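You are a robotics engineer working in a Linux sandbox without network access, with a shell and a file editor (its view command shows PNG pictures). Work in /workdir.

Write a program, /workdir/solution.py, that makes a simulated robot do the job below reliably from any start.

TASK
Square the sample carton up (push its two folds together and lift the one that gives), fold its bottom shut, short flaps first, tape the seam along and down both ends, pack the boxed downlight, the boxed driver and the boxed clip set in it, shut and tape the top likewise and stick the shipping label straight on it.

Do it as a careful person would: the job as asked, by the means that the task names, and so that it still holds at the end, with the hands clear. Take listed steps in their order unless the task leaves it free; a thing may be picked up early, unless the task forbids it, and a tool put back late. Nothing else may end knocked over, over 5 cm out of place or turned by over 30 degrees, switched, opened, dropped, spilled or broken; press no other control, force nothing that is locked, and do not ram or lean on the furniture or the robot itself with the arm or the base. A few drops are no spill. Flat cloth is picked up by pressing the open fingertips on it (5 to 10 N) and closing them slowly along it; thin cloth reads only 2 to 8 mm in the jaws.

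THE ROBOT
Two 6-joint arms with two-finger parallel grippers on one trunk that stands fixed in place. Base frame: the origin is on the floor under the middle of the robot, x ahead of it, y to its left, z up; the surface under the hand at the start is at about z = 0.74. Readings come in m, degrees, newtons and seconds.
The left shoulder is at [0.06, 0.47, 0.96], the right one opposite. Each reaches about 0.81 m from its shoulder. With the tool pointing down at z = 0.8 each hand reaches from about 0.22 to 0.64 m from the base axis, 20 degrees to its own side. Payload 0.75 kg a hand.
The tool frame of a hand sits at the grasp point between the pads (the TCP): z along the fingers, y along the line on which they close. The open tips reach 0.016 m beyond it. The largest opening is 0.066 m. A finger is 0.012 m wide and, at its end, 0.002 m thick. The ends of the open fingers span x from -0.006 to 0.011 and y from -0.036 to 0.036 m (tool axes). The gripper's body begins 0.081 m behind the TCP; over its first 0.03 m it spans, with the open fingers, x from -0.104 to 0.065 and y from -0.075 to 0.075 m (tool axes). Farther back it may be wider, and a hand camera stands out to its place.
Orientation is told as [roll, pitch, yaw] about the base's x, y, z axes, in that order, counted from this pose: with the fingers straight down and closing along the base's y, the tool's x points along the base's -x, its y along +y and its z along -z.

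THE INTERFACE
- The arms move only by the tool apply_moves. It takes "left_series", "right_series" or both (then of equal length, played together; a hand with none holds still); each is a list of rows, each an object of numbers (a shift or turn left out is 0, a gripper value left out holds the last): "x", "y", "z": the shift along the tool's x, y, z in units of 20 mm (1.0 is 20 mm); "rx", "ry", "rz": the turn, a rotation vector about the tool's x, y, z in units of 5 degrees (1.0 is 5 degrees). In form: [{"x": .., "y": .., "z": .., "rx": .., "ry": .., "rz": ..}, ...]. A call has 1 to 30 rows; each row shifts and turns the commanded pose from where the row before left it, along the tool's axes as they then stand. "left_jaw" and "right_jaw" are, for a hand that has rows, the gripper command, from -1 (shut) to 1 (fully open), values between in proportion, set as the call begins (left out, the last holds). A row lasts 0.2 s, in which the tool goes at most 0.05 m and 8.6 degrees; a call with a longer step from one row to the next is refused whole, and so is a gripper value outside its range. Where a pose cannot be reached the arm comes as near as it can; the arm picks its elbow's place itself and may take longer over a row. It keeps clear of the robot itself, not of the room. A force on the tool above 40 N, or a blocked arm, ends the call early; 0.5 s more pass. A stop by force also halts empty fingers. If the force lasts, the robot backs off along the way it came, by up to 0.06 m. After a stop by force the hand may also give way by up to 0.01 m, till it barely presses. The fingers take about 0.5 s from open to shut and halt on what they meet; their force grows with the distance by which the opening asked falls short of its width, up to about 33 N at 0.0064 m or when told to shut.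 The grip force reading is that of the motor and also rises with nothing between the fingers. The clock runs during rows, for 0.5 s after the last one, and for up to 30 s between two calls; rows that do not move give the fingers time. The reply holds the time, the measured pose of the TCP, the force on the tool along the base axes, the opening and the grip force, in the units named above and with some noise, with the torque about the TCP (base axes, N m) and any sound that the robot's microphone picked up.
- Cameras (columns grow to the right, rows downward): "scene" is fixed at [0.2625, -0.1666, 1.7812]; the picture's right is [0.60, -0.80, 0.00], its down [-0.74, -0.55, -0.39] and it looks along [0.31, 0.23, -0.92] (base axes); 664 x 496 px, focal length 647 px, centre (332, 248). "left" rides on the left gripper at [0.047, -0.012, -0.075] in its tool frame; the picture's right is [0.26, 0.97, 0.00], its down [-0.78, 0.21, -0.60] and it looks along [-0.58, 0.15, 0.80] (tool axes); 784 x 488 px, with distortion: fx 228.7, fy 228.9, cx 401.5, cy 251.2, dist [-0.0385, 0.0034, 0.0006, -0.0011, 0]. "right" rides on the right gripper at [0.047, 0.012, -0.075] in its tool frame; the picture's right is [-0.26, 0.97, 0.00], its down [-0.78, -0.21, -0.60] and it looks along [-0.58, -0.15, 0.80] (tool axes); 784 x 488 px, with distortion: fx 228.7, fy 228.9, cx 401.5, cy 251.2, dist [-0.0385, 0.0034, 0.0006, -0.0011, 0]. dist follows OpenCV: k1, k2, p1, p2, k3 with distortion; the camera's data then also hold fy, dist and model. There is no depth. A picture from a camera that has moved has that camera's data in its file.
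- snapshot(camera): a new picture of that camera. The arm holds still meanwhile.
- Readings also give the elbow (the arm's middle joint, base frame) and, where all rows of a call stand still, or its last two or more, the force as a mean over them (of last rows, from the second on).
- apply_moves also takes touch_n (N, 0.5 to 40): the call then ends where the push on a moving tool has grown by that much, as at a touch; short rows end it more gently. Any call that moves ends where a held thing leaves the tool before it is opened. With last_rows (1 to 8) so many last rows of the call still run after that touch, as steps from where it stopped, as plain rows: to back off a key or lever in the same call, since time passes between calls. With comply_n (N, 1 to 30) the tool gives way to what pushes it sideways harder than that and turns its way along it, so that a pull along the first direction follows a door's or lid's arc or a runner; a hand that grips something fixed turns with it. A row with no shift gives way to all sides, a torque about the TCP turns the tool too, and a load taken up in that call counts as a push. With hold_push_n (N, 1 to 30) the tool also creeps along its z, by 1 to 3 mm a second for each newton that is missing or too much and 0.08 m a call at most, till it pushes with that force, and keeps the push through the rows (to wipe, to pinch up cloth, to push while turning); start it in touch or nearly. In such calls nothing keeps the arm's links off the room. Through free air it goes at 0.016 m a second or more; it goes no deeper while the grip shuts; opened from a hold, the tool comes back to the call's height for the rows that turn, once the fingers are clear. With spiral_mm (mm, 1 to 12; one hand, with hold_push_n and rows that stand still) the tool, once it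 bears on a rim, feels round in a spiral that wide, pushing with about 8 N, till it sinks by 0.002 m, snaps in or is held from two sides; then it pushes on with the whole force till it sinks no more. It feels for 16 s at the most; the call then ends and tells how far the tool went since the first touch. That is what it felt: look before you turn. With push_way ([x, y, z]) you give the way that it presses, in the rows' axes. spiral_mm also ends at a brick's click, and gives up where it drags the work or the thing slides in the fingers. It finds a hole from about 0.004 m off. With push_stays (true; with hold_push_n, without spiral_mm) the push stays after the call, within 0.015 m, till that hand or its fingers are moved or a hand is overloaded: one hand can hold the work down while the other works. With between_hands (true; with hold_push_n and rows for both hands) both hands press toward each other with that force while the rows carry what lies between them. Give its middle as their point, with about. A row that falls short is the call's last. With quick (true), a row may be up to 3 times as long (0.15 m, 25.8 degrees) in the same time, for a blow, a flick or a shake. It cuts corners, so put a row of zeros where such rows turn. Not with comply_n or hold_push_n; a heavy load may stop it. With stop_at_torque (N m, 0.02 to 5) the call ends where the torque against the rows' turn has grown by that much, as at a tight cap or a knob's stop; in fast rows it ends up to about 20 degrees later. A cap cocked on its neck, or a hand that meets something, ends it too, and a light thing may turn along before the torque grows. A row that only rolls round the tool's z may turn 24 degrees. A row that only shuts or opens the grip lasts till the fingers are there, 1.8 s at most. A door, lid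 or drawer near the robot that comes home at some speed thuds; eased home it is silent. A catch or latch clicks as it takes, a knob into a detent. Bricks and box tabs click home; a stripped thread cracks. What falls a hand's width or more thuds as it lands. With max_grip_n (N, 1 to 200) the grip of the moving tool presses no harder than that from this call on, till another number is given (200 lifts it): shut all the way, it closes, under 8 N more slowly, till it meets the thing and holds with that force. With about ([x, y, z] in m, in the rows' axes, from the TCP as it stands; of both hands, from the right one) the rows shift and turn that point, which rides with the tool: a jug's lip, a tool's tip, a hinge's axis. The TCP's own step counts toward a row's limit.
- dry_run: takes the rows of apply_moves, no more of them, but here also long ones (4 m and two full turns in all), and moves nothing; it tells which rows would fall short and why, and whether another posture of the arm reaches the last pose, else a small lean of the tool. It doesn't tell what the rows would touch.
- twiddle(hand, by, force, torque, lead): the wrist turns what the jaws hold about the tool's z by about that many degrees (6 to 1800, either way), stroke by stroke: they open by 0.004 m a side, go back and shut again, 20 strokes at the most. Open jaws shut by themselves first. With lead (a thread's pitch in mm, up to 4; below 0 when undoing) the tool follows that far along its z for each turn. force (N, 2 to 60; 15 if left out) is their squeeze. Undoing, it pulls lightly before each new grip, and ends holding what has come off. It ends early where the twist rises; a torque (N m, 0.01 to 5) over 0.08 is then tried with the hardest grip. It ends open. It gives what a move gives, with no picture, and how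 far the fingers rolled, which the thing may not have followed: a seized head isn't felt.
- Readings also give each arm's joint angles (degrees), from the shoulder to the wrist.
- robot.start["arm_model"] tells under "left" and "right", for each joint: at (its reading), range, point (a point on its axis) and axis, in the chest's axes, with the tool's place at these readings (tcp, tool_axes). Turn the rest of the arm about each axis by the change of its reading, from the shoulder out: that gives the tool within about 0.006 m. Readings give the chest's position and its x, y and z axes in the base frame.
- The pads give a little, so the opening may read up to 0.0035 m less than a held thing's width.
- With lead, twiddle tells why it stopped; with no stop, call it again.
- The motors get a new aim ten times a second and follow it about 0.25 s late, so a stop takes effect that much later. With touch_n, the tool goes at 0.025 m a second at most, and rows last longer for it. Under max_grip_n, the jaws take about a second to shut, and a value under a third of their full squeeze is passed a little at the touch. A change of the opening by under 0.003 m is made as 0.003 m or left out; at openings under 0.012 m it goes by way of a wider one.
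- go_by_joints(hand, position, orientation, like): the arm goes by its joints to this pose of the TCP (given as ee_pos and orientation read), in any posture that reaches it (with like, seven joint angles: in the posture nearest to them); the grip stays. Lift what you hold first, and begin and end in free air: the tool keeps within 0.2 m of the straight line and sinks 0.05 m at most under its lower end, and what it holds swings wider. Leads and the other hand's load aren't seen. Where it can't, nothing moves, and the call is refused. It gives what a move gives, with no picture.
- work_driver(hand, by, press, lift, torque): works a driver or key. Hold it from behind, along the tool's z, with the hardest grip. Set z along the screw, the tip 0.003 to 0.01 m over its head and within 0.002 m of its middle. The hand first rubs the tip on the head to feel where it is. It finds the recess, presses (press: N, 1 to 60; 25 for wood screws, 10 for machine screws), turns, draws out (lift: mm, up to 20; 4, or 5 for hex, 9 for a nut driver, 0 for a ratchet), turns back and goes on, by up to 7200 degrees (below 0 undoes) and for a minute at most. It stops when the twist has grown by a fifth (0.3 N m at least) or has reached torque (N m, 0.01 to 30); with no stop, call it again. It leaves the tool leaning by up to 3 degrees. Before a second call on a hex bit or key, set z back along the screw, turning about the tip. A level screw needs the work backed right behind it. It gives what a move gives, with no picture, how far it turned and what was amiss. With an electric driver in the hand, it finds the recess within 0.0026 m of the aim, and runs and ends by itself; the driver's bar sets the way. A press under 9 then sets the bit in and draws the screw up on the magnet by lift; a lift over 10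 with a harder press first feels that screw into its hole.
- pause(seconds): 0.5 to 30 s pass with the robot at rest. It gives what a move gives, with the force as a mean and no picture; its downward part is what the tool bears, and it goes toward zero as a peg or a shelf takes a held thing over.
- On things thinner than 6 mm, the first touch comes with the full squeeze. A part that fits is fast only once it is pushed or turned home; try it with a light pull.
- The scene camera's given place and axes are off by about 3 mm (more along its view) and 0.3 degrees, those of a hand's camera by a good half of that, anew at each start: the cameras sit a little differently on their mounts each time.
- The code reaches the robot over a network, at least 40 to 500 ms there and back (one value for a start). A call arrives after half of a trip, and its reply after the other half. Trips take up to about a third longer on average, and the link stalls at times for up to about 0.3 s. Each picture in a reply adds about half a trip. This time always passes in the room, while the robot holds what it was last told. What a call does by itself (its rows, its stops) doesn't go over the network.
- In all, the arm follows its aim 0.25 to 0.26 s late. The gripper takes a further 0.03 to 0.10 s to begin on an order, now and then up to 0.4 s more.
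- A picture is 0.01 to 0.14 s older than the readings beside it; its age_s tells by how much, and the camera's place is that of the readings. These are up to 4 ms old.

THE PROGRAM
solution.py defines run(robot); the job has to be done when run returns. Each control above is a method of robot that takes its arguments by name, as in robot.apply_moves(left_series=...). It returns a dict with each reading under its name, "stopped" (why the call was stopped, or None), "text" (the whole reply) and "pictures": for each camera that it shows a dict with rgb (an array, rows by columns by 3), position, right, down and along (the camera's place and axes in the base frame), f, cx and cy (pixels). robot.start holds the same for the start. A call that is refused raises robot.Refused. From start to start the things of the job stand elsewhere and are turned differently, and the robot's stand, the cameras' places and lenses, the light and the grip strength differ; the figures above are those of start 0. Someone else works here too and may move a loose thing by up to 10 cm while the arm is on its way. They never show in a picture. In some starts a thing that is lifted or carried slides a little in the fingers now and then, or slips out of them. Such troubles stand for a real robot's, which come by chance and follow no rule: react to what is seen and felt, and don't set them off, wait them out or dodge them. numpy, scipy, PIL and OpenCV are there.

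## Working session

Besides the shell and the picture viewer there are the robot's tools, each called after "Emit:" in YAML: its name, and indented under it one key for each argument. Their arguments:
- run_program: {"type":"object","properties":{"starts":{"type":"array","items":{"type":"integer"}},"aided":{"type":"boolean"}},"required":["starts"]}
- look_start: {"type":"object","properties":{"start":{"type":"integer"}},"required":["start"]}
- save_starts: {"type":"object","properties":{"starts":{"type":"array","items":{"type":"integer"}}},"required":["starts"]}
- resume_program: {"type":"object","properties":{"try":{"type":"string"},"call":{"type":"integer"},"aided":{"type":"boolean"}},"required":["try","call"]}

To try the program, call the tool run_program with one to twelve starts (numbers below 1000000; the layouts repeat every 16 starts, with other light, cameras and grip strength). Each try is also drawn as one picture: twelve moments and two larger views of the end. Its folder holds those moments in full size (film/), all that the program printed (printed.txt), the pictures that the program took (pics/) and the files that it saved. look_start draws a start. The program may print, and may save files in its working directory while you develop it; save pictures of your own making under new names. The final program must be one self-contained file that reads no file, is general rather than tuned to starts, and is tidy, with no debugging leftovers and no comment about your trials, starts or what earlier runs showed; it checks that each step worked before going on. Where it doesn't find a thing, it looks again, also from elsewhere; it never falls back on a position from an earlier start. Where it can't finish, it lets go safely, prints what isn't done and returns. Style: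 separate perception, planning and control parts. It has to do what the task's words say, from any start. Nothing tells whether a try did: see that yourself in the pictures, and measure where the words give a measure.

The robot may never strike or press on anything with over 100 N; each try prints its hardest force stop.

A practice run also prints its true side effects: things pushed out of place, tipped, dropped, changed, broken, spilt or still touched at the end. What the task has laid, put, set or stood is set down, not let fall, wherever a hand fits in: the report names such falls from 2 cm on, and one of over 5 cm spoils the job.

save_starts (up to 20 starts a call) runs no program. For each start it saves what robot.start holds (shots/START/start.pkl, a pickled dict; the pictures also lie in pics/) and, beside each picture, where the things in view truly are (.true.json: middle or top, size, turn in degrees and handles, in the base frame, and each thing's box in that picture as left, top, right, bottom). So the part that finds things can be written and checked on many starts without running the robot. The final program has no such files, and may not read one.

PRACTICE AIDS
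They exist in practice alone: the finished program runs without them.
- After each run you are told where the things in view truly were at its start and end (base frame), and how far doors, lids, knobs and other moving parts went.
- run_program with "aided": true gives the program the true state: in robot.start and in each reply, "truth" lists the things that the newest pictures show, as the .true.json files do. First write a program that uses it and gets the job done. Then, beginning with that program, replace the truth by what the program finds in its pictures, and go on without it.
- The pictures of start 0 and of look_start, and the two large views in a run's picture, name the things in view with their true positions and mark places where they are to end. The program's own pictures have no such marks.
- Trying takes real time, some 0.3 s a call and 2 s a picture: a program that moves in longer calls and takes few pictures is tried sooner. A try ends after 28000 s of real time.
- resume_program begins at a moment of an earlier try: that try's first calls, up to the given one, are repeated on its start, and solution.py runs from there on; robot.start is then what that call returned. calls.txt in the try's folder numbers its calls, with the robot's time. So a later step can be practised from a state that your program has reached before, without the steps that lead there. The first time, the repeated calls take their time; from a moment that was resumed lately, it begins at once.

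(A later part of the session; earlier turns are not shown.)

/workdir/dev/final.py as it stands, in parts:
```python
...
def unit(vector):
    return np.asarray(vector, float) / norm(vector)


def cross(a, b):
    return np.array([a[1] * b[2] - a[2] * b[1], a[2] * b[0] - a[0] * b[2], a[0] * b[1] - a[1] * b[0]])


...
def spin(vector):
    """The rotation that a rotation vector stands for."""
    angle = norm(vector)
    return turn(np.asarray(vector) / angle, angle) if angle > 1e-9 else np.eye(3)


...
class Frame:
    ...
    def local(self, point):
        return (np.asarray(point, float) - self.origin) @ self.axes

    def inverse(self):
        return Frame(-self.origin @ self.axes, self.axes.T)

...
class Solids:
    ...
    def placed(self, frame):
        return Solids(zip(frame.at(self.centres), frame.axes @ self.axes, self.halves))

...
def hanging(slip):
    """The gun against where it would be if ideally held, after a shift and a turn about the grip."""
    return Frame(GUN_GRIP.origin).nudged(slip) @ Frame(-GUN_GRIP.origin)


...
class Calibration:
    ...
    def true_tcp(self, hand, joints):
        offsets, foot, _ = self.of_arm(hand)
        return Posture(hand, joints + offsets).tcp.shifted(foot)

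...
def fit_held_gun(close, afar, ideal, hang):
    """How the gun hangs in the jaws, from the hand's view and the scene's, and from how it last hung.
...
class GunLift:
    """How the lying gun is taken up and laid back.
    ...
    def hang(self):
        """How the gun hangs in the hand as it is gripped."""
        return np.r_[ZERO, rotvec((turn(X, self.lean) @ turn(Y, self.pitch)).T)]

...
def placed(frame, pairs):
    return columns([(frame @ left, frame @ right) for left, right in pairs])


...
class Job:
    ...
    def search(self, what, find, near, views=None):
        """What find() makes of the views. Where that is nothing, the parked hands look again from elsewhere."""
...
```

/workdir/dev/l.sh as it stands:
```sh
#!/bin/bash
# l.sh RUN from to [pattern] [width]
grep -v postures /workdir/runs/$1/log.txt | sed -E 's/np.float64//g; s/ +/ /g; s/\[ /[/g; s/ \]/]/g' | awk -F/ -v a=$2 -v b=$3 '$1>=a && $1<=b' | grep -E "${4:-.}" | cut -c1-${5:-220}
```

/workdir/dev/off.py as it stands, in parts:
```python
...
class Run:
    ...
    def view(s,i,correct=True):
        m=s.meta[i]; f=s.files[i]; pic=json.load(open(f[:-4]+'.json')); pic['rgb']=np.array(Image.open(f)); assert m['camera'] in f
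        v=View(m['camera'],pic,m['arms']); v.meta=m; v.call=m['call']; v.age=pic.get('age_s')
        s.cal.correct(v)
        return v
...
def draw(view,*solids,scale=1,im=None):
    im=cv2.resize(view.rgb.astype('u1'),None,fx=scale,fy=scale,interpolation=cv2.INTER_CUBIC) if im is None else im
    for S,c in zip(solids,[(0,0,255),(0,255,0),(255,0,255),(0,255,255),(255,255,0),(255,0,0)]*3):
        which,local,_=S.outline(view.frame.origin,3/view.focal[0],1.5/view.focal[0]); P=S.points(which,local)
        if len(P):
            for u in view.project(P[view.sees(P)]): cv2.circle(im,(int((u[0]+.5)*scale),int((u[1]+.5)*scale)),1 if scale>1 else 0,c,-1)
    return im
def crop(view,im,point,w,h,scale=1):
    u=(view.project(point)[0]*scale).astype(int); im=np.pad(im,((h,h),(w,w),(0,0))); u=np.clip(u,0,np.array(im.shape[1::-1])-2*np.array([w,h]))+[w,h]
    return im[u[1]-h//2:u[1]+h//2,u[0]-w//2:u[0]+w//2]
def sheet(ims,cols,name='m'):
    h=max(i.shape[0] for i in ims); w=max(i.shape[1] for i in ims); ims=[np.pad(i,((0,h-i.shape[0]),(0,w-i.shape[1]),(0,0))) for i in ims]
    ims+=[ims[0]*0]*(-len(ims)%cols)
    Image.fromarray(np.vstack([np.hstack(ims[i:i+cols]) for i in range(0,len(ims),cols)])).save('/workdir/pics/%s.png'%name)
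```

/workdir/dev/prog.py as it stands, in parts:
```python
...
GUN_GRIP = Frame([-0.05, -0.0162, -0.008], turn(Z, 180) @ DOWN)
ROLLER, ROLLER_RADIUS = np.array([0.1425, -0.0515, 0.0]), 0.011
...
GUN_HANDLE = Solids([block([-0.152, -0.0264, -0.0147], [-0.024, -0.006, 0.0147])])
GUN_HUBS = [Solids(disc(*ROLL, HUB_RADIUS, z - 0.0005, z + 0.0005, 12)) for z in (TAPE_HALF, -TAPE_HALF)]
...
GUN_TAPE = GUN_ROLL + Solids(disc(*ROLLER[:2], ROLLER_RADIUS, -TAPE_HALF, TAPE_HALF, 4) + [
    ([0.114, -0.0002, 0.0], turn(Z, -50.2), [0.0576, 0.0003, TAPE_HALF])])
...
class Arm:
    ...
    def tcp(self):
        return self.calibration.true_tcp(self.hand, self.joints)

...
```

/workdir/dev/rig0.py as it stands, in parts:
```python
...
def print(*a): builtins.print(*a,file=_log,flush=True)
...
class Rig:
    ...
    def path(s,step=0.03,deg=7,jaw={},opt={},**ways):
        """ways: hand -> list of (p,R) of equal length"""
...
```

View /workdir/pics/m.png

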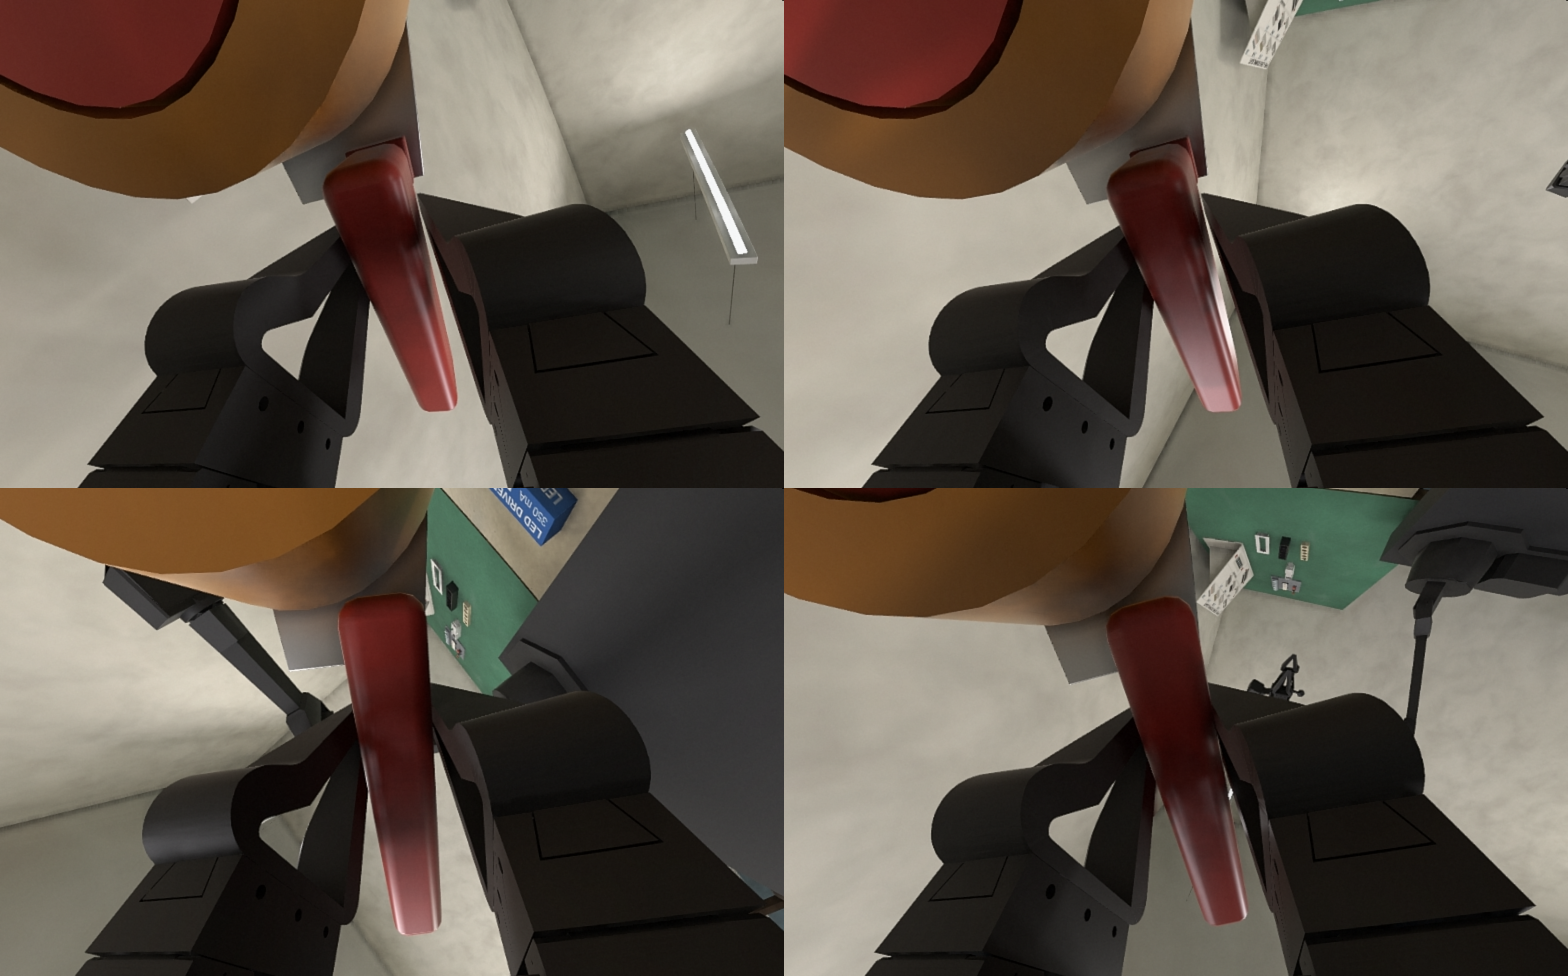

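```bash
cd /workdir; cat > /tmp/d.py <<'E'
import glob,re,numpy as np
np.set_printoptions(suppress=True,linewidth=220,precision=1)
num=lambda s:np.array([float(x) for x in s.split()])
rows=[]
for f in sorted(glob.glob('/workdir/runs/09[01]_*/log.txt')+glob.glob('/workdir/runs/08[6-9]_*/log.txt')):
    L=open(f).read().split('\n'); hang=None
    for i,l in enumerate(L):
        m=re.search(r'in hand \[([^\]]*)\]',l)
        if m: hang=num(m[1])
        if ' G ready' in l:
            t=num(re.search(r'true \[([^\]]*)\]',l)[1]); nx=[x for x in L[i+1:i+25] if ' G ' in x][:1]
            if not nx or ' G z' not in nx[0]: continue
            n=nx[0]; t2=num(re.search(r'true \[([^\]]*)\]',n)[1]); pry=int(re.search(r'pry (\d+)',n)[1]); rips=int(re.search(r'rips (\d+)',n)[1]); tw=float(re.search(r'tw (\S+)',n)[1]); op=float(re.search(r'op (\S+)',n)[1])
            rows.append((t[0]>0,f.split('/')[3],hang,t,t2,pry,rips,tw,op))
for end in (False,True):
    print('end',end)
    for r in sorted([r for r in rows if r[0]==end],key=lambda r:r[4][1]-r[3][1]):
        print(r[1][:3],r[1][9:],r[2].round().astype(int),'y %d>%d d%+d z %d>%d'%(r[3][1],r[4][1],r[4][1]-r[3][1],r[3][2],r[4][2]),'p%d r%d tw%.2f'%r[5:8])
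E
python3 /tmp/d.py; grep -n "GUN_GRIP\|def hanging\|^ROLLER\|^ROLL" -A3 dev/src/20_shapes.py | head -50
```

```text
189:GUN_GRIP = Frame([-0.05, -0.0162, -0.008], turn(Z, 180) @ DOWN)
190:ROLLER, ROLLER_RADIUS = np.array([0.1425, -0.0515, 0.0]), 0.011
191:ROLL, ROLL_RADIUS, HUB_RADIUS, TAPE_HALF = (0.0365, 0.0102), 0.053, 0.036, 0.025
192-GUN_HANDLE = Solids([block([-0.152, -0.0264, -0.0147], [-0.024, -0.006, 0.0147])])
193-GUN_HUBS = [Solids(disc(*ROLL, HUB_RADIUS, z - 0.0005, z + 0.0005, 12)) for z in (TAPE_HALF, -TAPE_HALF)]
194-GUN_ROLL = Solids(disc(*ROLL, ROLL_RADIUS, -TAPE_HALF, TAPE_HALF, 12))
--
201:def hanging(slip):
202-    """The gun against where it would be if ideally held, after a shift and a turn about the grip."""
203:    return Frame(GUN_GRIP.origin).nudged(slip) @ Frame(-GUN_GRIP.origin)
204-
205-
206-def lying_gun(x, y, yaw, over=False):Traceback (most recent call last):
  File "/tmp/d.py", line 13, in <module>
    n=nx[0]; t2=num(re.search(r'true \[([^\]]*)\]',n)[1]); pry=int(re.search(r'pry (\d+)',n)[1]); rips=int(re.search(r'rips (\d+)',n)[1]); tw=float(re.search(r'tw (\S+)',n)[1]); op=float(re.search(r'op (\S+)',n)[1])
                                                                                                           ~~~~~~~~~~~~~~~~~~~~~~~~~~^^^
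TypeError: 'NoneType' object is not subscriptable
```

```bash
cd /workdir; sed -i "s/if not nx or ' G z' not in nx\[0\]: continue/if not nx or ' G z' not in nx[0] or 'rips' not in nx[0] or 'pry' not in nx[0]: continue/" /tmp/d.py; python3 /tmp/d.py
```

```text
end False
091 9 [ 2  0  1 -6  0  0] y 10>-17 d-27 z -41>-46 p9 r1 tw-0.85
091 13 [ 0  1  0 -6  2 -1] y 10>-4 d-14 z -42>-44 p18 r1 tw-0.80
091 11 [ 2  0 -2 -7  0  0] y 8>-4 d-12 z -39>-42 p12 r1 tw-0.57
091 13 [ 2  1 -2 -3  0 -1] y 8>-2 d-10 z -42>-45 p15 r1 tw-0.75
091 11 [ 1  0 -1 -7  0  0] y 8>0 d-8 z -41>-48 p9 r1 tw-0.65
091 9 [ 1  0  0 -7  0  0] y 10>2 d-8 z -43>-42 p9 r1 tw-0.86
091 0 [ 2  0  1 -6  0  0] y 13>6 d-7 z -43>-45 p9 r1 tw-0.78
090 5 [-1  1  0 -6 -1  0] y 8>3 d-5 z -42>-43 p9 r2 tw-0.92
090 1 [ 3  0  2 -5  3 -1] y 6>3 d-3 z -43>-42 p15 r1 tw-0.72
090 1 [ 3  0  7 -5  1  0] y 7>4 d-3 z -41>-45 p9 r1 tw-0.72
090 5 [-2  1 -1 -6 -1 -1] y 9>6 d-3 z -42>-40 p9 r1 tw-0.91
091 10 [ 2  0 -1 -3  5  0] y 10>7 d-3 z -41>-40 p9 r1 tw-0.85
091 12 [ 1  0 -2 -3  1  0] y 10>7 d-3 z -44>-41 p9 r2 tw-0.98
091 2 [ 0  0 -1 -6  0  0] y 12>10 d-2 z -44>-42 p9 r1 tw-0.86
091 2 [ 0  0  0 -6 -1  0] y 10>9 d-1 z -41>-41 p9 r1 tw-0.85
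091 7 [ 4 -1  6 -5  2  0] y 13>12 d-1 z -43>-39 p9 r1 tw-0.86
091 7 [ 4 -1  4 -6  2  0] y 11>10 d-1 z -41>-39 p9 r1 tw-0.95
090 17 [ 0  0  0 -6 -5  0] y 13>15 d+2 z -43>-43 p9 r2 tw-0.89
091 6 [ 0  0  2 -6 -3  0] y 11>13 d+2 z -42>-44 p9 r1 tw-0.80
091 3 [ 0  2  1 -6 -3  0] y 12>15 d+3 z -40>-41 p9 r1 tw-0.83
end True
090 1 [ 10   0   4   6   4 -20] y 0>-5 d-5 z -19>14 p9 r2 tw0.40
091 2 [ 7  8 -5 21  3 -1] y 19>15 d-4 z -17>5 p24 r0 tw0.73
091 9 [ 9 -1  5  4  7 -7] y -4>-7 d-3 z -9>-7 p9 r1 tw1.32
091 2 [12  0  1  6 10 -3] y 0>-1 d-1 z -10>-9 p9 r1 tw1.15
091 7 [10  2  4 -2  4 -2] y 5>4 d-1 z -6>24 p9 r1 tw0.45
091 2 [ 8  0  0  6 -2 -7] y 0>0 d+0 z -7>-11 p9 r1 tw1.15
091 10 [ 7  1 -2  0  6  0] y 3>7 d+4 z -15>-13 p9 r1 tw0.94
091 6 [5 0 2 0 3 0] y 0>4 d+4 z -8>-18 p9 r1 tw0.88
091 12 [ 6  1 -3  0  5  0] y -1>4 d+5 z -12>-14 p9 r1 tw1.20
091 9 [ 5  0  1 -1  8  0] y 2>7 d+5 z -13>-16 p9 r1 tw0.98
091 11 [ 6  0 -1  0 10  0] y 0>6 d+6 z -14>-17 p18 r1 tw1.02
090 5 [ 4  2 -1 -1  5  0] y 1>8 d+7 z -11>-8 p9 r1 tw0.98
091 13 [10  1 -1  0  7  0] y -1>6 d+7 z -11>-20 p18 r1 tw0.96
091 7 [33  2  8 -2 -4  2] y -13>-6 d+7 z 8>9 p9 r1 tw-0.14
091 0 [ 7  1  0 -1  6  0] y 2>11 d+9 z -12>-15 p9 r1 tw0.95
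091 11 [ 6  1 -2  0 10  0] y 4>13 d+9 z -13>-14 p18 r1 tw0.92
091 3 [8 1 2 1 3 0] y 0>9 d+9 z -11>-9 p12 r1 tw1.08
091 7 [10  2  3 -2  7  0] y 5>15 d+10 z -8>55 p24 r0 tw0.40
090 5 [ 7  0  0 -4  1 -2] y -12>-1 d+11 z -4>11 p9 r2 tw0.25
090 1 [10  2 -1 -1 11 -1] y 12>24 d+12 z -15>-8 p24 r0 tw1.31
090 17 [ 5  0  1 -4 -2 -1] y -5>10 d+15 z -13>-21 p9 r1 tw1.05
091 2 [ 3  2 -2  1  4  0] y 4>19 d+15 z -11>19 p24 r0 tw0.36
091 2 [ 4  3 -4  1  5  0] y 6>24 d+18 z -10>22 p24 r0 tw0.44
090 1 [ 9  3  3 -4 -2 -3] y -8>11 d+19 z -9>-22 p12 r1 tw1.03
091 13 [10  1  1 -6  9 -1] y -4>16 d+20 z -13>-22 p15 r1 tw1.07
091 9 [ 9  2  0 -1 18  0] y 5>35 d+30 z -15>34 p24 r0 tw0.41
```

```bash
cd /workdir; cat dev/src/40_planning.py; cat dev/exp/look_walls.py dev/walls.py; sed -n 420,504p dev/src/60_job.py; cat dev/src/46_plan_flaps.py | sed -n 40,81p
```

```text
# ======================================================================================
# Planning: paths and postures
# ======================================================================================

# A parked hand is up at its own side, and its camera looks at the middle of the table.
PARKED = np.array([-25.0, -21.0, 100.0, 41.0, 108.0, -12.0])
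CAMERA_PLACE = np.array([0.047, 0.0, -0.075])


def densify(paths, step, swing=6.0):
    """Paths of equally many frames, cut alike into short steps. Their first frames are left out."""
    dense = [[] for _ in paths]
    for legs in zip(*(zip(path, path[1:]) for path in paths)):
        count = 1
        for a, b in legs:
            offset = a.offset_to(b)
            count = max(count, math.ceil(max(norm(offset[:3]) / step, norm(offset[3:]) / swing,
                                             norm(b.push - a.push) / 3, norm(b.twist - a.twist) / 0.2) - 1e-6))
        for frames, (a, b) in zip(dense, legs):
            frames += [a.blend(b, k / count) for k in range(1, count + 1)]
    return dense


def trace(hand, joints, tcps, margin=1.0):
    """The joint angles with which an arm follows closely spaced poses without a leap."""
    course = []
    for tcp in tcps:
        steps = [wrap(solution - joints) for solution in joint_solutions(hand, tcp)]
        if not steps:
            raise OutOfReach(f"the {hand} arm is too short to reach {np.round(tcp.origin, 2)}")
        step = min(steps, key=norm)
        joints = joints + step
        if joint_margin(joints) < margin or np.abs(step).max() > 60:
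            raise OutOfReach(f"the {hand} arm's joints cannot follow at {np.round(tcp.origin, 2)}: {joints.round()}")
        course.append(joints)
    return course


def first_good(options, merit, enough):
    """The first option with enough merit, or else the best."""
    rated = []
    for option in options:
        rated.append((merit(option), option))
        if rated[-1][0] >= enough:
            break
    return max(rated, key=lambda pair: pair[0])[1]


def peering(eye, target, side):
    """The fingertip's frame with which the hand's camera, standing out to one side, sees the target."""
    axes = axes_along(np.asarray(target) - eye, level(side)) @ turn(Y, 12)
    return Frame(eye - axes @ CAMERA_PLACE, axes) @ FINGERTIP


def calibration_tour(hand, target):
    """Poses that look at the target from many sides and with many turns of the wrist."""
    s = SIDE[hand]
    y = max(s * target[1], -0.06)
    stops = [(0.30, 0.42, 1.08, 30), (0.44, 0.34, 1.05, 75), (0.44, 0.12, 1.10, 110), (0.28, 0.10, 1.09, 60),
             (0.22, 0.26, 1.06, 0), (0.34, 0.13, 1.08, -30), (0.48, 0.30, 1.09, -75), (0.30, 0.18, 1.12, -130),
             (0.40, 0.44, 1.08, -110)]
    return [peering(np.array([x, s * (y + aside), z]), target, 180 + s * roll) for x, aside, z, roll in stops]


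def lookouts(hand, target):
    """Poses at the hand's own side, clear of the upright carton, from which its camera sees the target."""
    s = SIDE[hand]
    eyes = [np.array([x, s * y, z]) for x, y, z in ((0.24, 0.3, 1.15), (0.44, 0.28, 1.14), (0.42, 0.5, 1.1))]
    return [peering(eye, target, bearing((eye - target) * [1, 0.5, 0] - 0.2 * X)) for eye in eyes]
import sys; sys.path.insert(0,'/workdir/dev')
import harness
from prog import *
def f(job,dev,mark):
    rig=job.rig; F=job.carton.frame
    for h,eye,side in (('right',[-.27,.08,.13],20),('left',[.27,-.08,.13],-70)):
        P=peering(F.at(eye),F.at([eye[0]*.45,0,.03]),side); job.approach(h,[P]); rig.look(h); job.park(h)
    rig.look('scene')
def run(robot): harness.run(robot,extra=f)
from off import *
def rect(v,F,o,u,w,su,sw,px=0.0005):
    U,W=np.meshgrid(np.arange(*su,px),np.arange(*sw,px)); P=F.at(np.array(o)+U[...,None]*np.array(u)+W[...,None]*np.array(w)).reshape(-1,3)
    at=v.project(P).astype('f4').reshape(*U.shape,2); im=cv2.remap(v.rgb.astype('u1'),at,None,cv2.INTER_CUBIC)
    for k in np.arange(0,sw[1],0.01): im[int((k-sw[0])/px),:12]=255
    return im
if __name__=='__main__':
    ims=[]
    for run in sys.argv[1:]:
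        r=Run(run); F=r.job.carton.frame; n=len(r.meta)
        for i,e in ((n-3,-1),(n-2,1)): ims.append(rect(r.view(i),F,[e*END,0,LID],Y,-Z,(-.06,.06),(-.01,.09)))
        ims.append(rect(r.view(n-1),F,[0,0,LID],X,Y,(-.14,.14),(-.05,.05)))
    Image.fromarray(np.vstack([np.hstack(ims[k:k+3]) for k in range(0,len(ims),3)])).save('/workdir/pics/m.png')

    # ---- the flaps

    def fold_short_flaps(self):
        """Folds the short flaps well past shut and keeps them so for a while, that they stay down."""
        rig, (most, rest) = self.rig, (126, 75) if self.carton.closed_below else (156, 99)
        if min(self.carton.upper[SHORT]) > 60:
            return
        self.place_carton(self.work, 90)
        near, fold, away = ({hand: [self.carton.frame @ tips for tips in plan_short_flap(hand, most)[k]]
                             for hand in HANDS} for k in range(3))
        for hand in HANDS:
            self.approach(hand, near[hand] + fold[hand], 0.0)
        rig.move(**near, settle=True)
        self.expected = [self.carton.with_flaps(*short, 0, 0) for short in ((rest, rest), (rest, 20), (20, rest))]
        rig.move(**fold, speed=0.04)
        DEV.peek(self, "shorts")  #dev
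        rig.wait(50)
        rig.move(**away, speed=0.08)
        self.park(*HANDS)
        self.see_carton()
        if min(self.carton.upper[SHORT]) < 60:
            raise Trouble("a short flap does not stay down")

    def bend_far_flap(self):
        """The left hand pinches its long flap and bends it so far that it stays half folded.

        Short flaps that stand up would bar it, so the right hand holds those down till it is over them.
        """
        rig, frame, barred = self.rig, self.carton.frame, min(self.carton.upper[SHORT]) < 93
        wedge = [frame @ wedging(z) for z in (0.12, 0.04, -0.032)]
        near = [frame @ pinching_far_flap(0, 0.07).shifted(up * Z) for up in (0.04, 0.0)]
        bend = [frame @ pinching_far_flap(angle) for angle in (0, 10, 20, 30, 42, 53, 64, 75)]
        self.approach("left", near + bend, 0.04)
        rig.move(left=near[1:], settle=True)
        if barred:
            self.approach("right", wedge, WIDEST)
            rig.move(right=wedge[1:2], settle=True)
            rig.move(right=wedge[2:], speed=0.03)
            DEV.peek(self, "wedged")  #dev
        rig.move(left=bend[:1], speed=0.06, settle=True)
        rig.grip("left", 0.0)
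        self.expected = [self.carton.with_flaps(*np.maximum(self.carton.upper[SHORT], 87), 0, 38)]
        rig.move(left=bend[:5], speed=0.03)
        if barred:
            rig.grip("right", 0.03)
            rig.move(right=wedge[1::-1] + [wedge[0].shifted(0.12 * frame.axes[:, 1])], speed=0.08)
        rig.move(left=bend[5:], speed=0.03)
        DEV.peek(self, "onward")  #dev
        rig.wait(40)
        rig.move(left=bend[:3:-1], speed=0.04)
        rig.grip("left", 0.03)
        rig.move(left=[frame @ pinching_far_flap(42, 0.07)], speed=0.06)
        self.park(*HANDS)
        self.see_carton()
        if self.carton.upper[3] < 25:
            raise Trouble("the long flap does not stay bent")

    def come_to_flap(self, hand, near, fold):
        near = [self.carton.frame @ tips for tips in near]
        self.approach(hand, near + fold, WIDEST if hand == "left" else 0.0)
        self.rig.move(**{hand: near}, settle=True)

    def fold_long_flaps(self):
        """Folds both long flaps shut, and leaves the left hand holding them."""
        rig = self.rig
        if self.carton.upper[2] < 15:
            self.place_carton(self.work, SEAM)
        if self.carton.upper[3] < 25:
            self.bend_far_flap()
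        frame, (first, pairs) = self.carton.frame, plan_long_flaps()
        first, fold = [frame @ tips for tips in first], placed(frame, pairs)
        self.come_to_flap("left", way_to_flap(on_far_flap, 25), first + fold["left"])
        self.expected = [self.carton.with_flaps(90, 90, *long) for long in ((90, 90), (40, 90), (90, 45), (45, 45))]
        rig.move(left=first + fold["left"][:1], speed=0.03)
        DEV.peek(self, "first")  #dev
        self.come_to_flap("right", way_to_flap(on_near_flap), fold["right"])
        rig.move(**fold, speed=0.03)
        DEV.peek(self, "longs")  #dev
        rig.press(-Z, left=frame @ holding_seam(13))
        rig.move(right=[self.right.aim.pushing().shifted(frame.axes @ [-0.03, 0.09, 0.09])])
        self.park("right")
        self.see_carton()
        DEV.hands(self, "held")  #dev
        self.check_shut()

SEAM_HOLD, HOLD_AT = leaning(0, 35, 180), 0.04


def on_near_flap(angle, gap=0.0):
    """The shut right fingertips on the long flap on the +y side."""
    return on_flap(2, angle, leaning(98, 35, -SEAM), (WIDTH - WIDEST) / 2, 0.033 - HOLD_AT, gap)


def on_far_flap(angle, raised=45.0, gap=0.0, reach=(WIDTH - WIDEST) / 2):
    """The open left hand on the other long flap. It pushes with its outer finger, and is rolled to raise
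    the inner one, which passes over the flap's edge and ends on the right hand's flap."""
    finger = on_flap(3, angle, turn(X, raised) @ SEAM_HOLD, reach, HOLD_AT, gap)
    return (finger @ Frame(-WIDEST / 2 * Y)).pushing(finger.push)


def way_to_flap(on, angle=0):
    return [on(angle, gap=0.03).shifted(0.09 * Z), on(angle, gap=0.015)]


def plan_long_flaps():
    """The left hand's path that shuts its half folded flap, and pairs of frames in which it then
    holds the carton down by that flap while the right hand folds the other."""
    first = [on_far_flap(angle, 50, reach=np.interp(angle, (35, 90), (0.072, 0.052))) for angle in range(30, 91, 10)]
    stages = [(60, on_near_flap(angle)) for angle in range(0, 91, 10)] + [(0, on_near_flap(90))]
    return first, [(on_far_flap(90, raised).pushing(-14 * Z - right.push * Y), right) for raised, right in stages]


def wedging(z):
    """The open right fingers in the gap between the short flaps, which they take down with them."""
    return Frame([0.0, -0.002, SHORT_HINGE + z], turn(X, -np.interp(z, (0.04, 0.12), (10, 22))) @ turn(Z, -90) @ DOWN)


def pinching_far_flap(angle, back=0.0):
    """The left fingertips round the end of their long flap, out of the right hand's way."""
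    crease = Frame([0.0, -WIDTH / 2, LONG_HINGE], turn(X, -angle))
    return crease @ Frame([0.098, -BOARD / 2, 0.064], turn(Y, 44) @ turn(Z, 180) @ DOWN) @ Frame(-back * Z)


def holding_seam(force):
    """The open left fingertips on both shut flaps."""
    return Frame([HOLD_AT, 0, LID + 0.003], SEAM_HOLD, -force * Z)
```

```bash
cd /workdir; cat > /tmp/v.py <<'E'
from off import *
r=Run('091_start7')
for m in r.meta:
    if m['call'] in (371,392,396,403): print(m['call'],[t for t in m['truth'] if 'gun' in t['name']])
E
./py /tmp/v.py; sed -n 185,226p dev/src/20_shapes.py; grep -n "def choose_work" -A32 dev/src/42_plan_room.py
```

```text
371 [{'name': 'red tape gun', 'centre': [0.62, -0.159, 1.004], 'size': [0.307, 0.125, 0.058], 'yaw': 121.0, 'tilt': 98, 'foot_top_z': [0.837, 1.17], 'handles': [[0.619, -0.173, 1.098]]}]
392 [{'name': 'red tape gun', 'centre': [0.601, -0.163, 1.048], 'size': [0.307, 0.125, 0.058], 'yaw': 143.0, 'tilt': 94, 'foot_top_z': [0.881, 1.215], 'handles': [[0.619, -0.18, 1.14]]}]
396 [{'name': 'red tape gun', 'centre': [0.516, -0.11, 1.104], 'size': [0.307, 0.125, 0.058], 'yaw': -25.0, 'tilt': 90, 'foot_top_z': [0.942, 1.265], 'handles': [[0.487, -0.096, 1.193]]}]
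403 [{'name': 'red tape gun', 'centre': [0.509, -0.117, 1.088], 'size': [0.307, 0.125, 0.058], 'yaw': -47.0, 'tilt': 86, 'foot_top_z': [0.925, 1.25], 'handles': [[0.483, -0.101, 1.178]]}]


# The tape gun about the middle of its bulk: x from handle to roller, y toward the roll, z across the tape.
GUN_HALF_WIDTH = 0.029
GUN_GRIP = Frame([-0.05, -0.0162, -0.008], turn(Z, 180) @ DOWN)
ROLLER, ROLLER_RADIUS = np.array([0.1425, -0.0515, 0.0]), 0.011
ROLL, ROLL_RADIUS, HUB_RADIUS, TAPE_HALF = (0.0365, 0.0102), 0.053, 0.036, 0.025
GUN_HANDLE = Solids([block([-0.152, -0.0264, -0.0147], [-0.024, -0.006, 0.0147])])
GUN_HUBS = [Solids(disc(*ROLL, HUB_RADIUS, z - 0.0005, z + 0.0005, 12)) for z in (TAPE_HALF, -TAPE_HALF)]
GUN_ROLL = Solids(disc(*ROLL, ROLL_RADIUS, -TAPE_HALF, TAPE_HALF, 12))
GUN_TAPE = GUN_ROLL + Solids(disc(*ROLLER[:2], ROLLER_RADIUS, -TAPE_HALF, TAPE_HALF, 4) + [
    ([0.114, -0.0002, 0.0], turn(Z, -50.2), [0.0576, 0.0003, TAPE_HALF])])
GUN_BULK = GUN_HANDLE + GUN_ROLL + Solids([block([-0.03, -0.03, -0.029], [0.09, 0.01, 0.025]),
                                           block([0.09, -0.063, -0.029], [0.154, -0.015, 0.027])])


def hanging(slip):
    """The gun against where it would be if ideally held, after a shift and a turn about the grip."""
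    return Frame(GUN_GRIP.origin).nudged(slip) @ Frame(-GUN_GRIP.origin)


def lying_gun(x, y, yaw, over=False):
    return Frame([x, y, TABLE + GUN_HALF_WIDTH], turn(Z, yaw) @ turn(X, 180 * over))


# The label about its middle, x pointing along it toward its feeder.
THIRD, LABEL_HALF = 0.038, np.array([0.057, 0.038, 0.0002])
LABEL = Solids([block(-LABEL_HALF, LABEL_HALF)])
FEEDER_HEIGHT = 0.075
FEEDER = Solids([block([-0.034, -0.06, -FEEDER_HEIGHT], [0.086, 0.06, 0.0])])


def drooping_label(held, droops):
    """The label as it hangs from its first third, which is given by the frame at its inner end."""
    second = held @ Frame(axes=turn(Y, droops[0]))
    thirds = (held @ Frame(-THIRD * X), second, second @ Frame(THIRD * X, turn(Y, droops[1])))
    return Solids((third.at(X * THIRD / 2), third.axes, LABEL_HALF * [1 / 3, 1, 1]) for third in thirds)


# The leaflet about the middle of its foot; it leans back along x.
LEAFLET_HALF = 0.21
LEAFLET = Solids([block([0.0, -LEAFLET_HALF, 0.0], [0.05, LEAFLET_HALF, 0.32])]).placed(Frame(axes=turn(Y, 33)))
33:def choose_work_place(scene):
34-    """Where both arms can work on the upright carton, clear of the table's edge and of the way to the label."""
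35-    return np.array([max(0.385, scene.front + 0.13), np.clip(scene.label.at(-0.15 * X)[1] + 0.165, -0.04, 0.02)])
36-
37-
38-def choose_flat_place(scene, work):
39-    """Where the flat carton is to lie, with room for a hand between its right fold and the tape gun."""
40-    gun = GUN_BULK.placed(scene.gun)
41-    for y in np.arange(-0.09, 0.1, 0.01):
42-        place = np.array([work[0], y, 90.0])
43-        skin = flat_carton(*place).solids().skin(0.04)
44-        fold = np.array([[work[0], y - (LENGTH + WIDTH) / 2, TABLE + 0.03]])
45-        if gun.distance(fold)[0] > 0.065 and (gun + scene.fixtures()).distance(skin).min() > 0.015:
46-            break
47-    return place
48-
49-
50-def plan_slide(scene, start, goal):
51-    """Places (x, y, yaw) by way of which the flat carton slides to its goal and touches the least."""
52-    obstacles, body = scene.obstacles(), flat_carton(0, 0, 0).solids().skin(0.04)
53-
54-    def course(aside, turned):
55-        via = np.r_[(start[:2] + goal[:2]) / 2 + aside, start[2] + turned * (goal[2] - start[2])]
56-        return [a + (b - a) * share for a, b in ((start, via), (via, goal)) for share in np.linspace(0.2, 1, 5)]
57-
58-    def merit(choice):
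59-        room = [obstacles.distance(standing(*p[:2], 0, p[2]).at(body)).min() for p in course(*choice)]
60-        return np.minimum(room, 0.015).sum() - 0.02 * norm(choice[0]) - 0.001 * abs(choice[1] - 0.5)
61-
62-    asides = [np.array(aside) for aside in itertools.product((0, -0.03), (0, 0.03, 0.06))]
63-    return course(*max(itertools.product(asides, (0.5, 0.0, 1.0)), key=merit))
64-
65-
```

```bash
cd /workdir; grep -n "LID\b\|SHORT_HINGE =\|HEIGHT" dev/src/20_shapes.py | head; sed -n 95,183p dev/src/20_shapes.py; dev/l.sh 091_start7 345 410 "C |G " 250
```

```text
95:LID = LONG_HINGE + BOARD
162:    height = TABLE + (LID if closed_below else LONG_HINGE + FLAP)
213:FEEDER_HEIGHT = 0.075
214:FEEDER = Solids([block([-0.034, -0.06, -FEEDER_HEIGHT], [0.086, 0.06, 0.0])])
LID = LONG_HINGE + BOARD
SHORT, LONG = slice(0, 2), slice(2, 4)


@dataclass
class Carton:
    """The carton about its middle: x along its length, y along its width, z toward its upper end.

    Flaps are counted +x, -x (short) and +y, -y (long); each has an angle from 0 (in line with its
    wall) to 90 (shut). The corner angle is 90 when the carton is square and near 0 when it is flat.
    """
    frame: Frame
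    corner: float = 90.0
    upper: np.ndarray = field(default_factory=lambda: np.zeros(4))
    lower: np.ndarray = field(default_factory=lambda: np.zeros(4))

    @property
    def lies(self):
        return self.frame.axes[2, 2] < 0.5

    @property
    def closed_below(self):
        return self.lower[0] > 45

    def with_flaps(self, *upper):
        return replace(self, upper=np.array(upper, float))

    @property
    def ground(self):
        """For a carton that lies: the frame under the middle of its lowest wall, y along its length."""
        middle = self.frame.at(self.walls()[3][0])
        return standing(*middle[:2], TABLE, self.frame.yaw - 90)

    def walls(self):
        """For each wall: the middle of its inner face, its outward normal, length and half height."""
        slant = np.array([-cos(self.corner), sin(self.corner), 0.0])
        end = cross(slant, Z)
        return [(X * LENGTH / 2, end, WIDTH, SHORT_HINGE), (-X * LENGTH / 2, -end, WIDTH, SHORT_HINGE),
                (slant * WIDTH / 2, Y, LENGTH, LONG_HINGE), (-slant * WIDTH / 2, -Y, LENGTH, LONG_HINGE)]

    def solids(self):
        blocks = []
        for (middle, out, length, height), upper, lower in zip(self.walls(), self.upper, self.lower):
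            along = cross(Z, out)
            blocks.append((middle + out * BOARD / 2, np.column_stack([out, along, Z]),
                           [BOARD / 2, length / 2, LONG_HINGE]))
            for up, angle in ((Z, upper), (-Z, lower)):
                way, face = up * cos(angle) - out * sin(angle), out * cos(angle) + up * sin(angle)
                blocks.append((middle + up * height + way * FLAP / 2 + face * BOARD / 2,
                               np.column_stack([face, along, way]), [BOARD / 2, length / 2 - FLAP_INSET, FLAP / 2]))
        return Solids(blocks).placed(self.frame)


def lying_carton(x, y, yaw, corner):
    """The carton on a long wall, with that wall's middle at x, y and the length along the yaw."""
    axes = np.column_stack([level(yaw), Z, cross(level(yaw), Z)])
    middle = Frame([x, y, TABLE + BOARD], axes).at(np.array([-cos(corner), sin(corner), 0]) * WIDTH / 2)
    return Carton(Frame(middle, axes), corner)


def flat_carton(x, y, yaw):
    """The carton as it comes, folded flat, with its middle at x, y."""
    return lying_carton(*(np.array([x, y]) + level(yaw)[:2] * WIDTH / 2), yaw, 2.0)


def upright_carton(x, y, yaw, corner=90.0, upper=(0, 0, 0, 0), closed_below=False):
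    """The carton on end: on the edges of its lower flaps, or on these flaps shut."""
    height = TABLE + (LID if closed_below else LONG_HINGE + FLAP)
    return Carton(standing(x, y, height, yaw), corner, np.array(upper, float), np.full(4, 90.0 * closed_below))


BOX_SIZES = {"downlight": (0.165, 0.055, 0.042), "driver": (0.12, 0.046, 0.032), "clip set": (0.075, 0.05, 0.03)}


@dataclass
class Box:
    """A box about its middle, x along its length; its size is given as it lies."""
    frame: Frame
    size: np.ndarray

    @property
    def floor(self):
        return self.frame.origin[2] - self.size[2] / 2

    def solids(self):
        return Solids([(self.frame.origin, self.frame.axes, self.size / 2)])


def lying_box(size, x, y, yaw, floor=TABLE):
351/778 C seen 128/142 doubt 0.3 [125, 103, 108, 98, 87] est [388 -46 876] yaw 153.3 th 93 up [90 90 90 90] | true [393 -45 876] yaw 152.5 top [0 0 -100] bb=90 bt=4 fb=90 ft=-2 lb=94 rb=94 th=88
377/828 G ready true [-146 13 -43] est [-141 10 -42] aim [-143 9 -42] turn [0. -0.2 0.1] F [-4 -4 -6] tw -0.00 op 19.5 box [393 -44 876] 152 q [18 28 86 -69 -45 81]
381/833 G z -42 pry 9 rips 1 true [-136 12 -39] est [-113 11 -22] aim [-109 9 -24] turn [-0.2 0.9 6.8] F [-3 2 -5] tw -0.86 op 21.1 box [393 -43 876] 153 q [18 27 87 -70 -45 90]
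385/838 G z -23 pry 18 rips 2 true [-133 10 -21] est [-96 13 14] aim [-87 9 16] turn [-0.4 2.2 13.4] F [-3 2 -7] tw -1.16 op 23.8 box [393 -43 876] 153 q [17 26 84 -75 -45 104]
388/842 G z -3 pry 18 rips 3 true [-73 -3 38] est [-69 6 43] aim [-87 9 36] turn [-0.7 4.1 0.5] F [-1 -1 -7] tw -0.13 op 19.3 box [393 -43 876] 153 q [19 25 82 -78 -45 111]
403/863 G on top true [-107 16 9] est [-110 -1 10] aim [-109 0 10] turn [0.2 -1.4 -1.5] F [-2 -2 9] tw 0.01 op 19.3 box [393 -43 876] 153 q [30 9 95 -86 -36 72]
406/868 G third rips 0 true [-42 18 9] est [-46 1 10] aim [-40 0 10] turn [0.2 -0.9 -1.7] F [-3 -4 5] tw -0.04 op 19.3 box [393 -43 876] 153 q [38 3 103 -80 -27 66]
```

```bash
cd /workdir; cat > /tmp/v.py <<'E'
from off import *
class D: pass
prog.DEV=D()
r=Run('091_start7'); idx={m['call']:i for i,m in enumerate(r.meta)}
ims=[]
for c,h in ((396,[3.5,4.1,0.2,4.3,10.4,1.]),(392,[6.6,-1.4,6.9,-4.9,6.2,0.8])):
    a,b=r.view(idx[c]-1),r.view(idx[c]); tcp=r.cal.true_tcp('right',a.arms['right'][0]); ideal=tcp@GUN_GRIP.inverse()
    g=ideal@hanging(np.array(h)/[1e3,1e3,1e3,1,1,1]); S=[p.placed(g) for p in (GUN_HANDLE,GUN_HUBS[0]+GUN_HUBS[1],GUN_TAPE)]
    ims.append(draw(a,*S)[:, 0:560]); ims.append(crop(b,draw(b,*S,scale=3),g.origin,488,488,3))
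sheet(ims,2)
E
./py /tmp/v.py
```

```text
(no output)
```

View /workdir/pics/m.png

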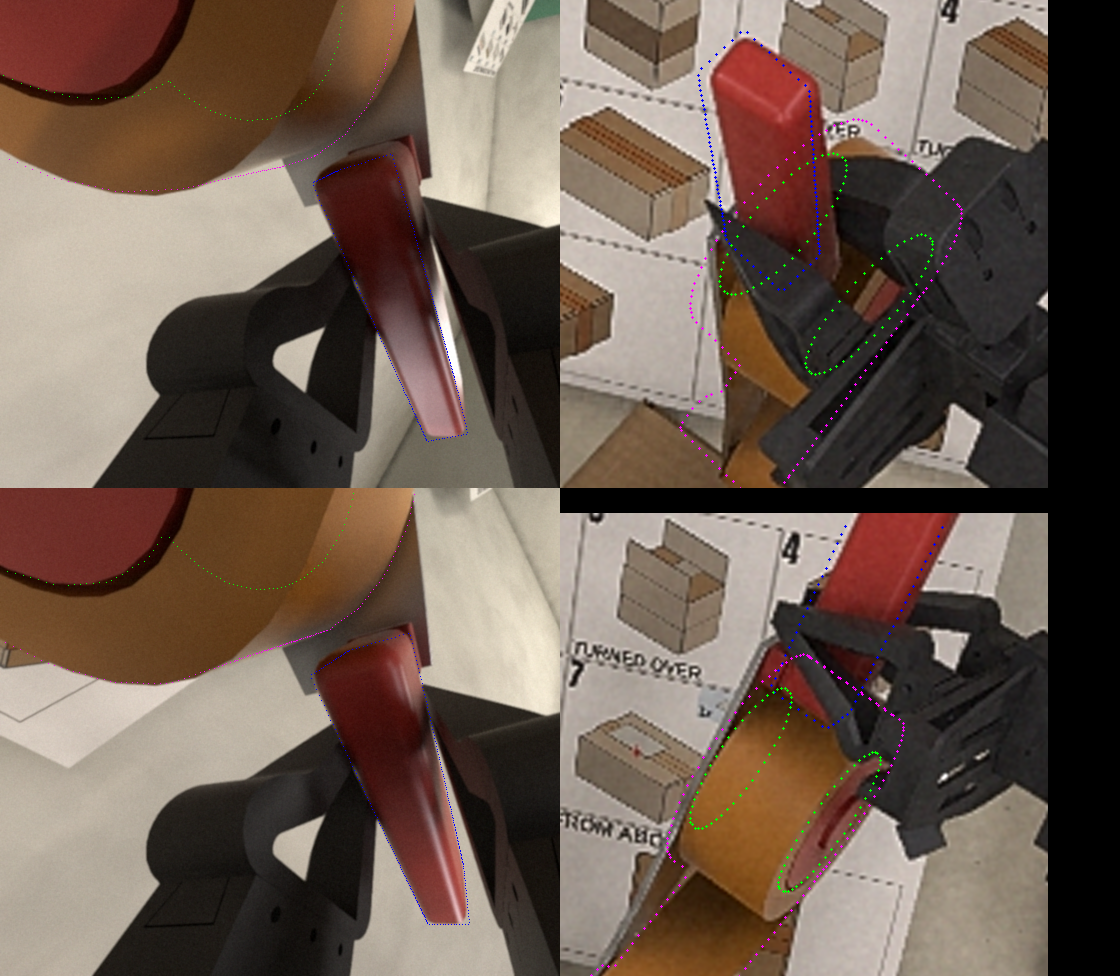

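```bash
cd /workdir; cat > dev/t_hang.py <<'E'
"""t_hang.py RUNPREFIX.. : fit_held_gun against truth on all logged looks"""
from off import *
import re,multiprocessing as mp
class D: pass
prog.DEV=D()
K=np.array([1e3,1e3,1e3,1,1,1])
def one(d):
    try: r=Run(d)
    except Exception: return []
    idx={m['call']:i for i,m in enumerate(r.meta)}; out=[]; hang=None; last=-99
    for l in open(d+'/log.txt'):
        m=re.match(r'(\d+)/\d+\s+lift (\S+) (\S+)',l)
        if m: hang=GunLift(None,float(m[2]),float(m[3]),0).hang
        m=re.match(r'(\d+)/\d+\s+(in hand|pressed) \[([^\]]*)\]',l)
        if not m or hang is None: continue
        c=int(m[1]); a,b=r.view(idx[c]-1),r.view(idx[c]); T=[t for t in b.meta['truth'] if 'gun' in t['name']] or [t for t in a.meta['truth'] if 'gun' in t['name']]
        if not T or a.arms['right'][1]<0.012: continue
        ideal=r.cal.true_tcp('right',a.arms['right'][0])@GUN_GRIP.inverse(); t0=time.time()
        guess=hang.copy()
        if m[2]=='pressed': guess[5]=float(m[3].split()[5])+3
        fit=fit_held_gun(a,b,ideal,guess); G=ideal@hanging(fit.numbers); t=T[0]; cc=np.array(t['centre']); dd=unit(np.array(t['handles'][0])-cc)
        w=np.degrees(cross(unit(G.axes@[-0.094,-0.017,0]),dd)); e=G.local(cc+spin(w)@G.axes@ROLLER)-ROLLER
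        out.append((os.path.basename(d),c,fit.numbers*K,fit.matched,fit.expected,e*1000,time.time()-t0))
        if fit.share>0.33 and m[2]!='pressed': hang=fit.numbers
    return out
if __name__=='__main__':
    R=sum(mp.Pool(2).map(one,sorted(d for p in sys.argv[1:] for d in glob.glob('/workdir/runs/%s*'%p)),1),[])
    E=np.array([x[5] for x in R]); print(len(R),'mean',E.mean(0),'rms',np.sqrt((E**2).mean(0)),'|z|>6:',(abs(E[:,2])>6).sum(),'>9:',(abs(E[:,2])>9).sum(),'share %.2f'%np.mean([x[3]/x[4] for x in R]),'t %.1f'%np.mean([x[6] for x in R]))
    for x in sorted(R,key=lambda x:-abs(x[5][2]))[:14]: print(*x[:6])
    pickle.dump(R,open('/tmp/hang.pkl','wb'))
E
time ./py dev/t_hang.py 091 090
```

```text
174 mean [1.  1.1 0.4] rms [2.2 4.3 5. ] |z|>6: 26 >9: 14 share 0.61 t 1.5
091_start7 367 [ 4.7  1.   3.5 -6.6 -5.7 -5.2] 93 199 [  3.3  21.  -21.3]
091_start7 794 [15.2  4.7  0.9 -6.   6.9 15.6] 86 219 [  9.1  27.7 -19.2]
091_start2 411 [ 7.4  7.8 -5.3 20.6  3.2 -1.4] 162 297 [ 0.4 -1.8 14.7]
091_start2 409 [ 7.9  5.9 -4.3 16.7  2.2 -1.5] 169 294 [ 0.  -2.  13.1]
091_start7 416 [3.6 4.  0.2 2.3 9.5 0.9] 104 222 [ 0.9  1.1 12.4]
090_start1 896 [10.2  2.9  3.  -4.7 -4.6 -3.6] 67 196 [ -0.3   6.8 -11.5]
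090_start1 868 [ 8.8  0.8  4.5 -4.8  2.3 -2.1] 125 224 [  3.9   6.1 -11. ]
091_start10 440 [ 10.9   1.2   0.3   8.    1.6 -17.6] 179 227 [ -2.   -7.6 -10.8]
091_start7 396 [ 3.4  4.   0.4  4.1 10.2  0.9] 107 246 [ 2.3  2.9 10.7]
091_start12 424 [ 10.5   0.8  -0.4   8.1   0.6 -17.8] 205 278 [  0.   -4.7 -10.5]
090_start1 887 [ 8.5  1.4  3.9 -5.4 -1.7 -3. ] 98 189 [  3.7   8.3 -10.3]
091_start2 790 [ 4.1  3.  -3.7  1.4  5.1  0.3] 139 253 [ 0.5 -1.3 10.3]
090_start1 915 [  9.6  -1.    7.3   3.6  -2.  -15.7] 101 149 [ 2.2 -2.  10. ]
091_start10 448 [10.3  2.   0.7  8.8 -1.6 -6.2] 177 232 [-3.2 -7.5 -9.2]
real	2m27.032s
user	4m31.039s
sys	0m3.783s
```

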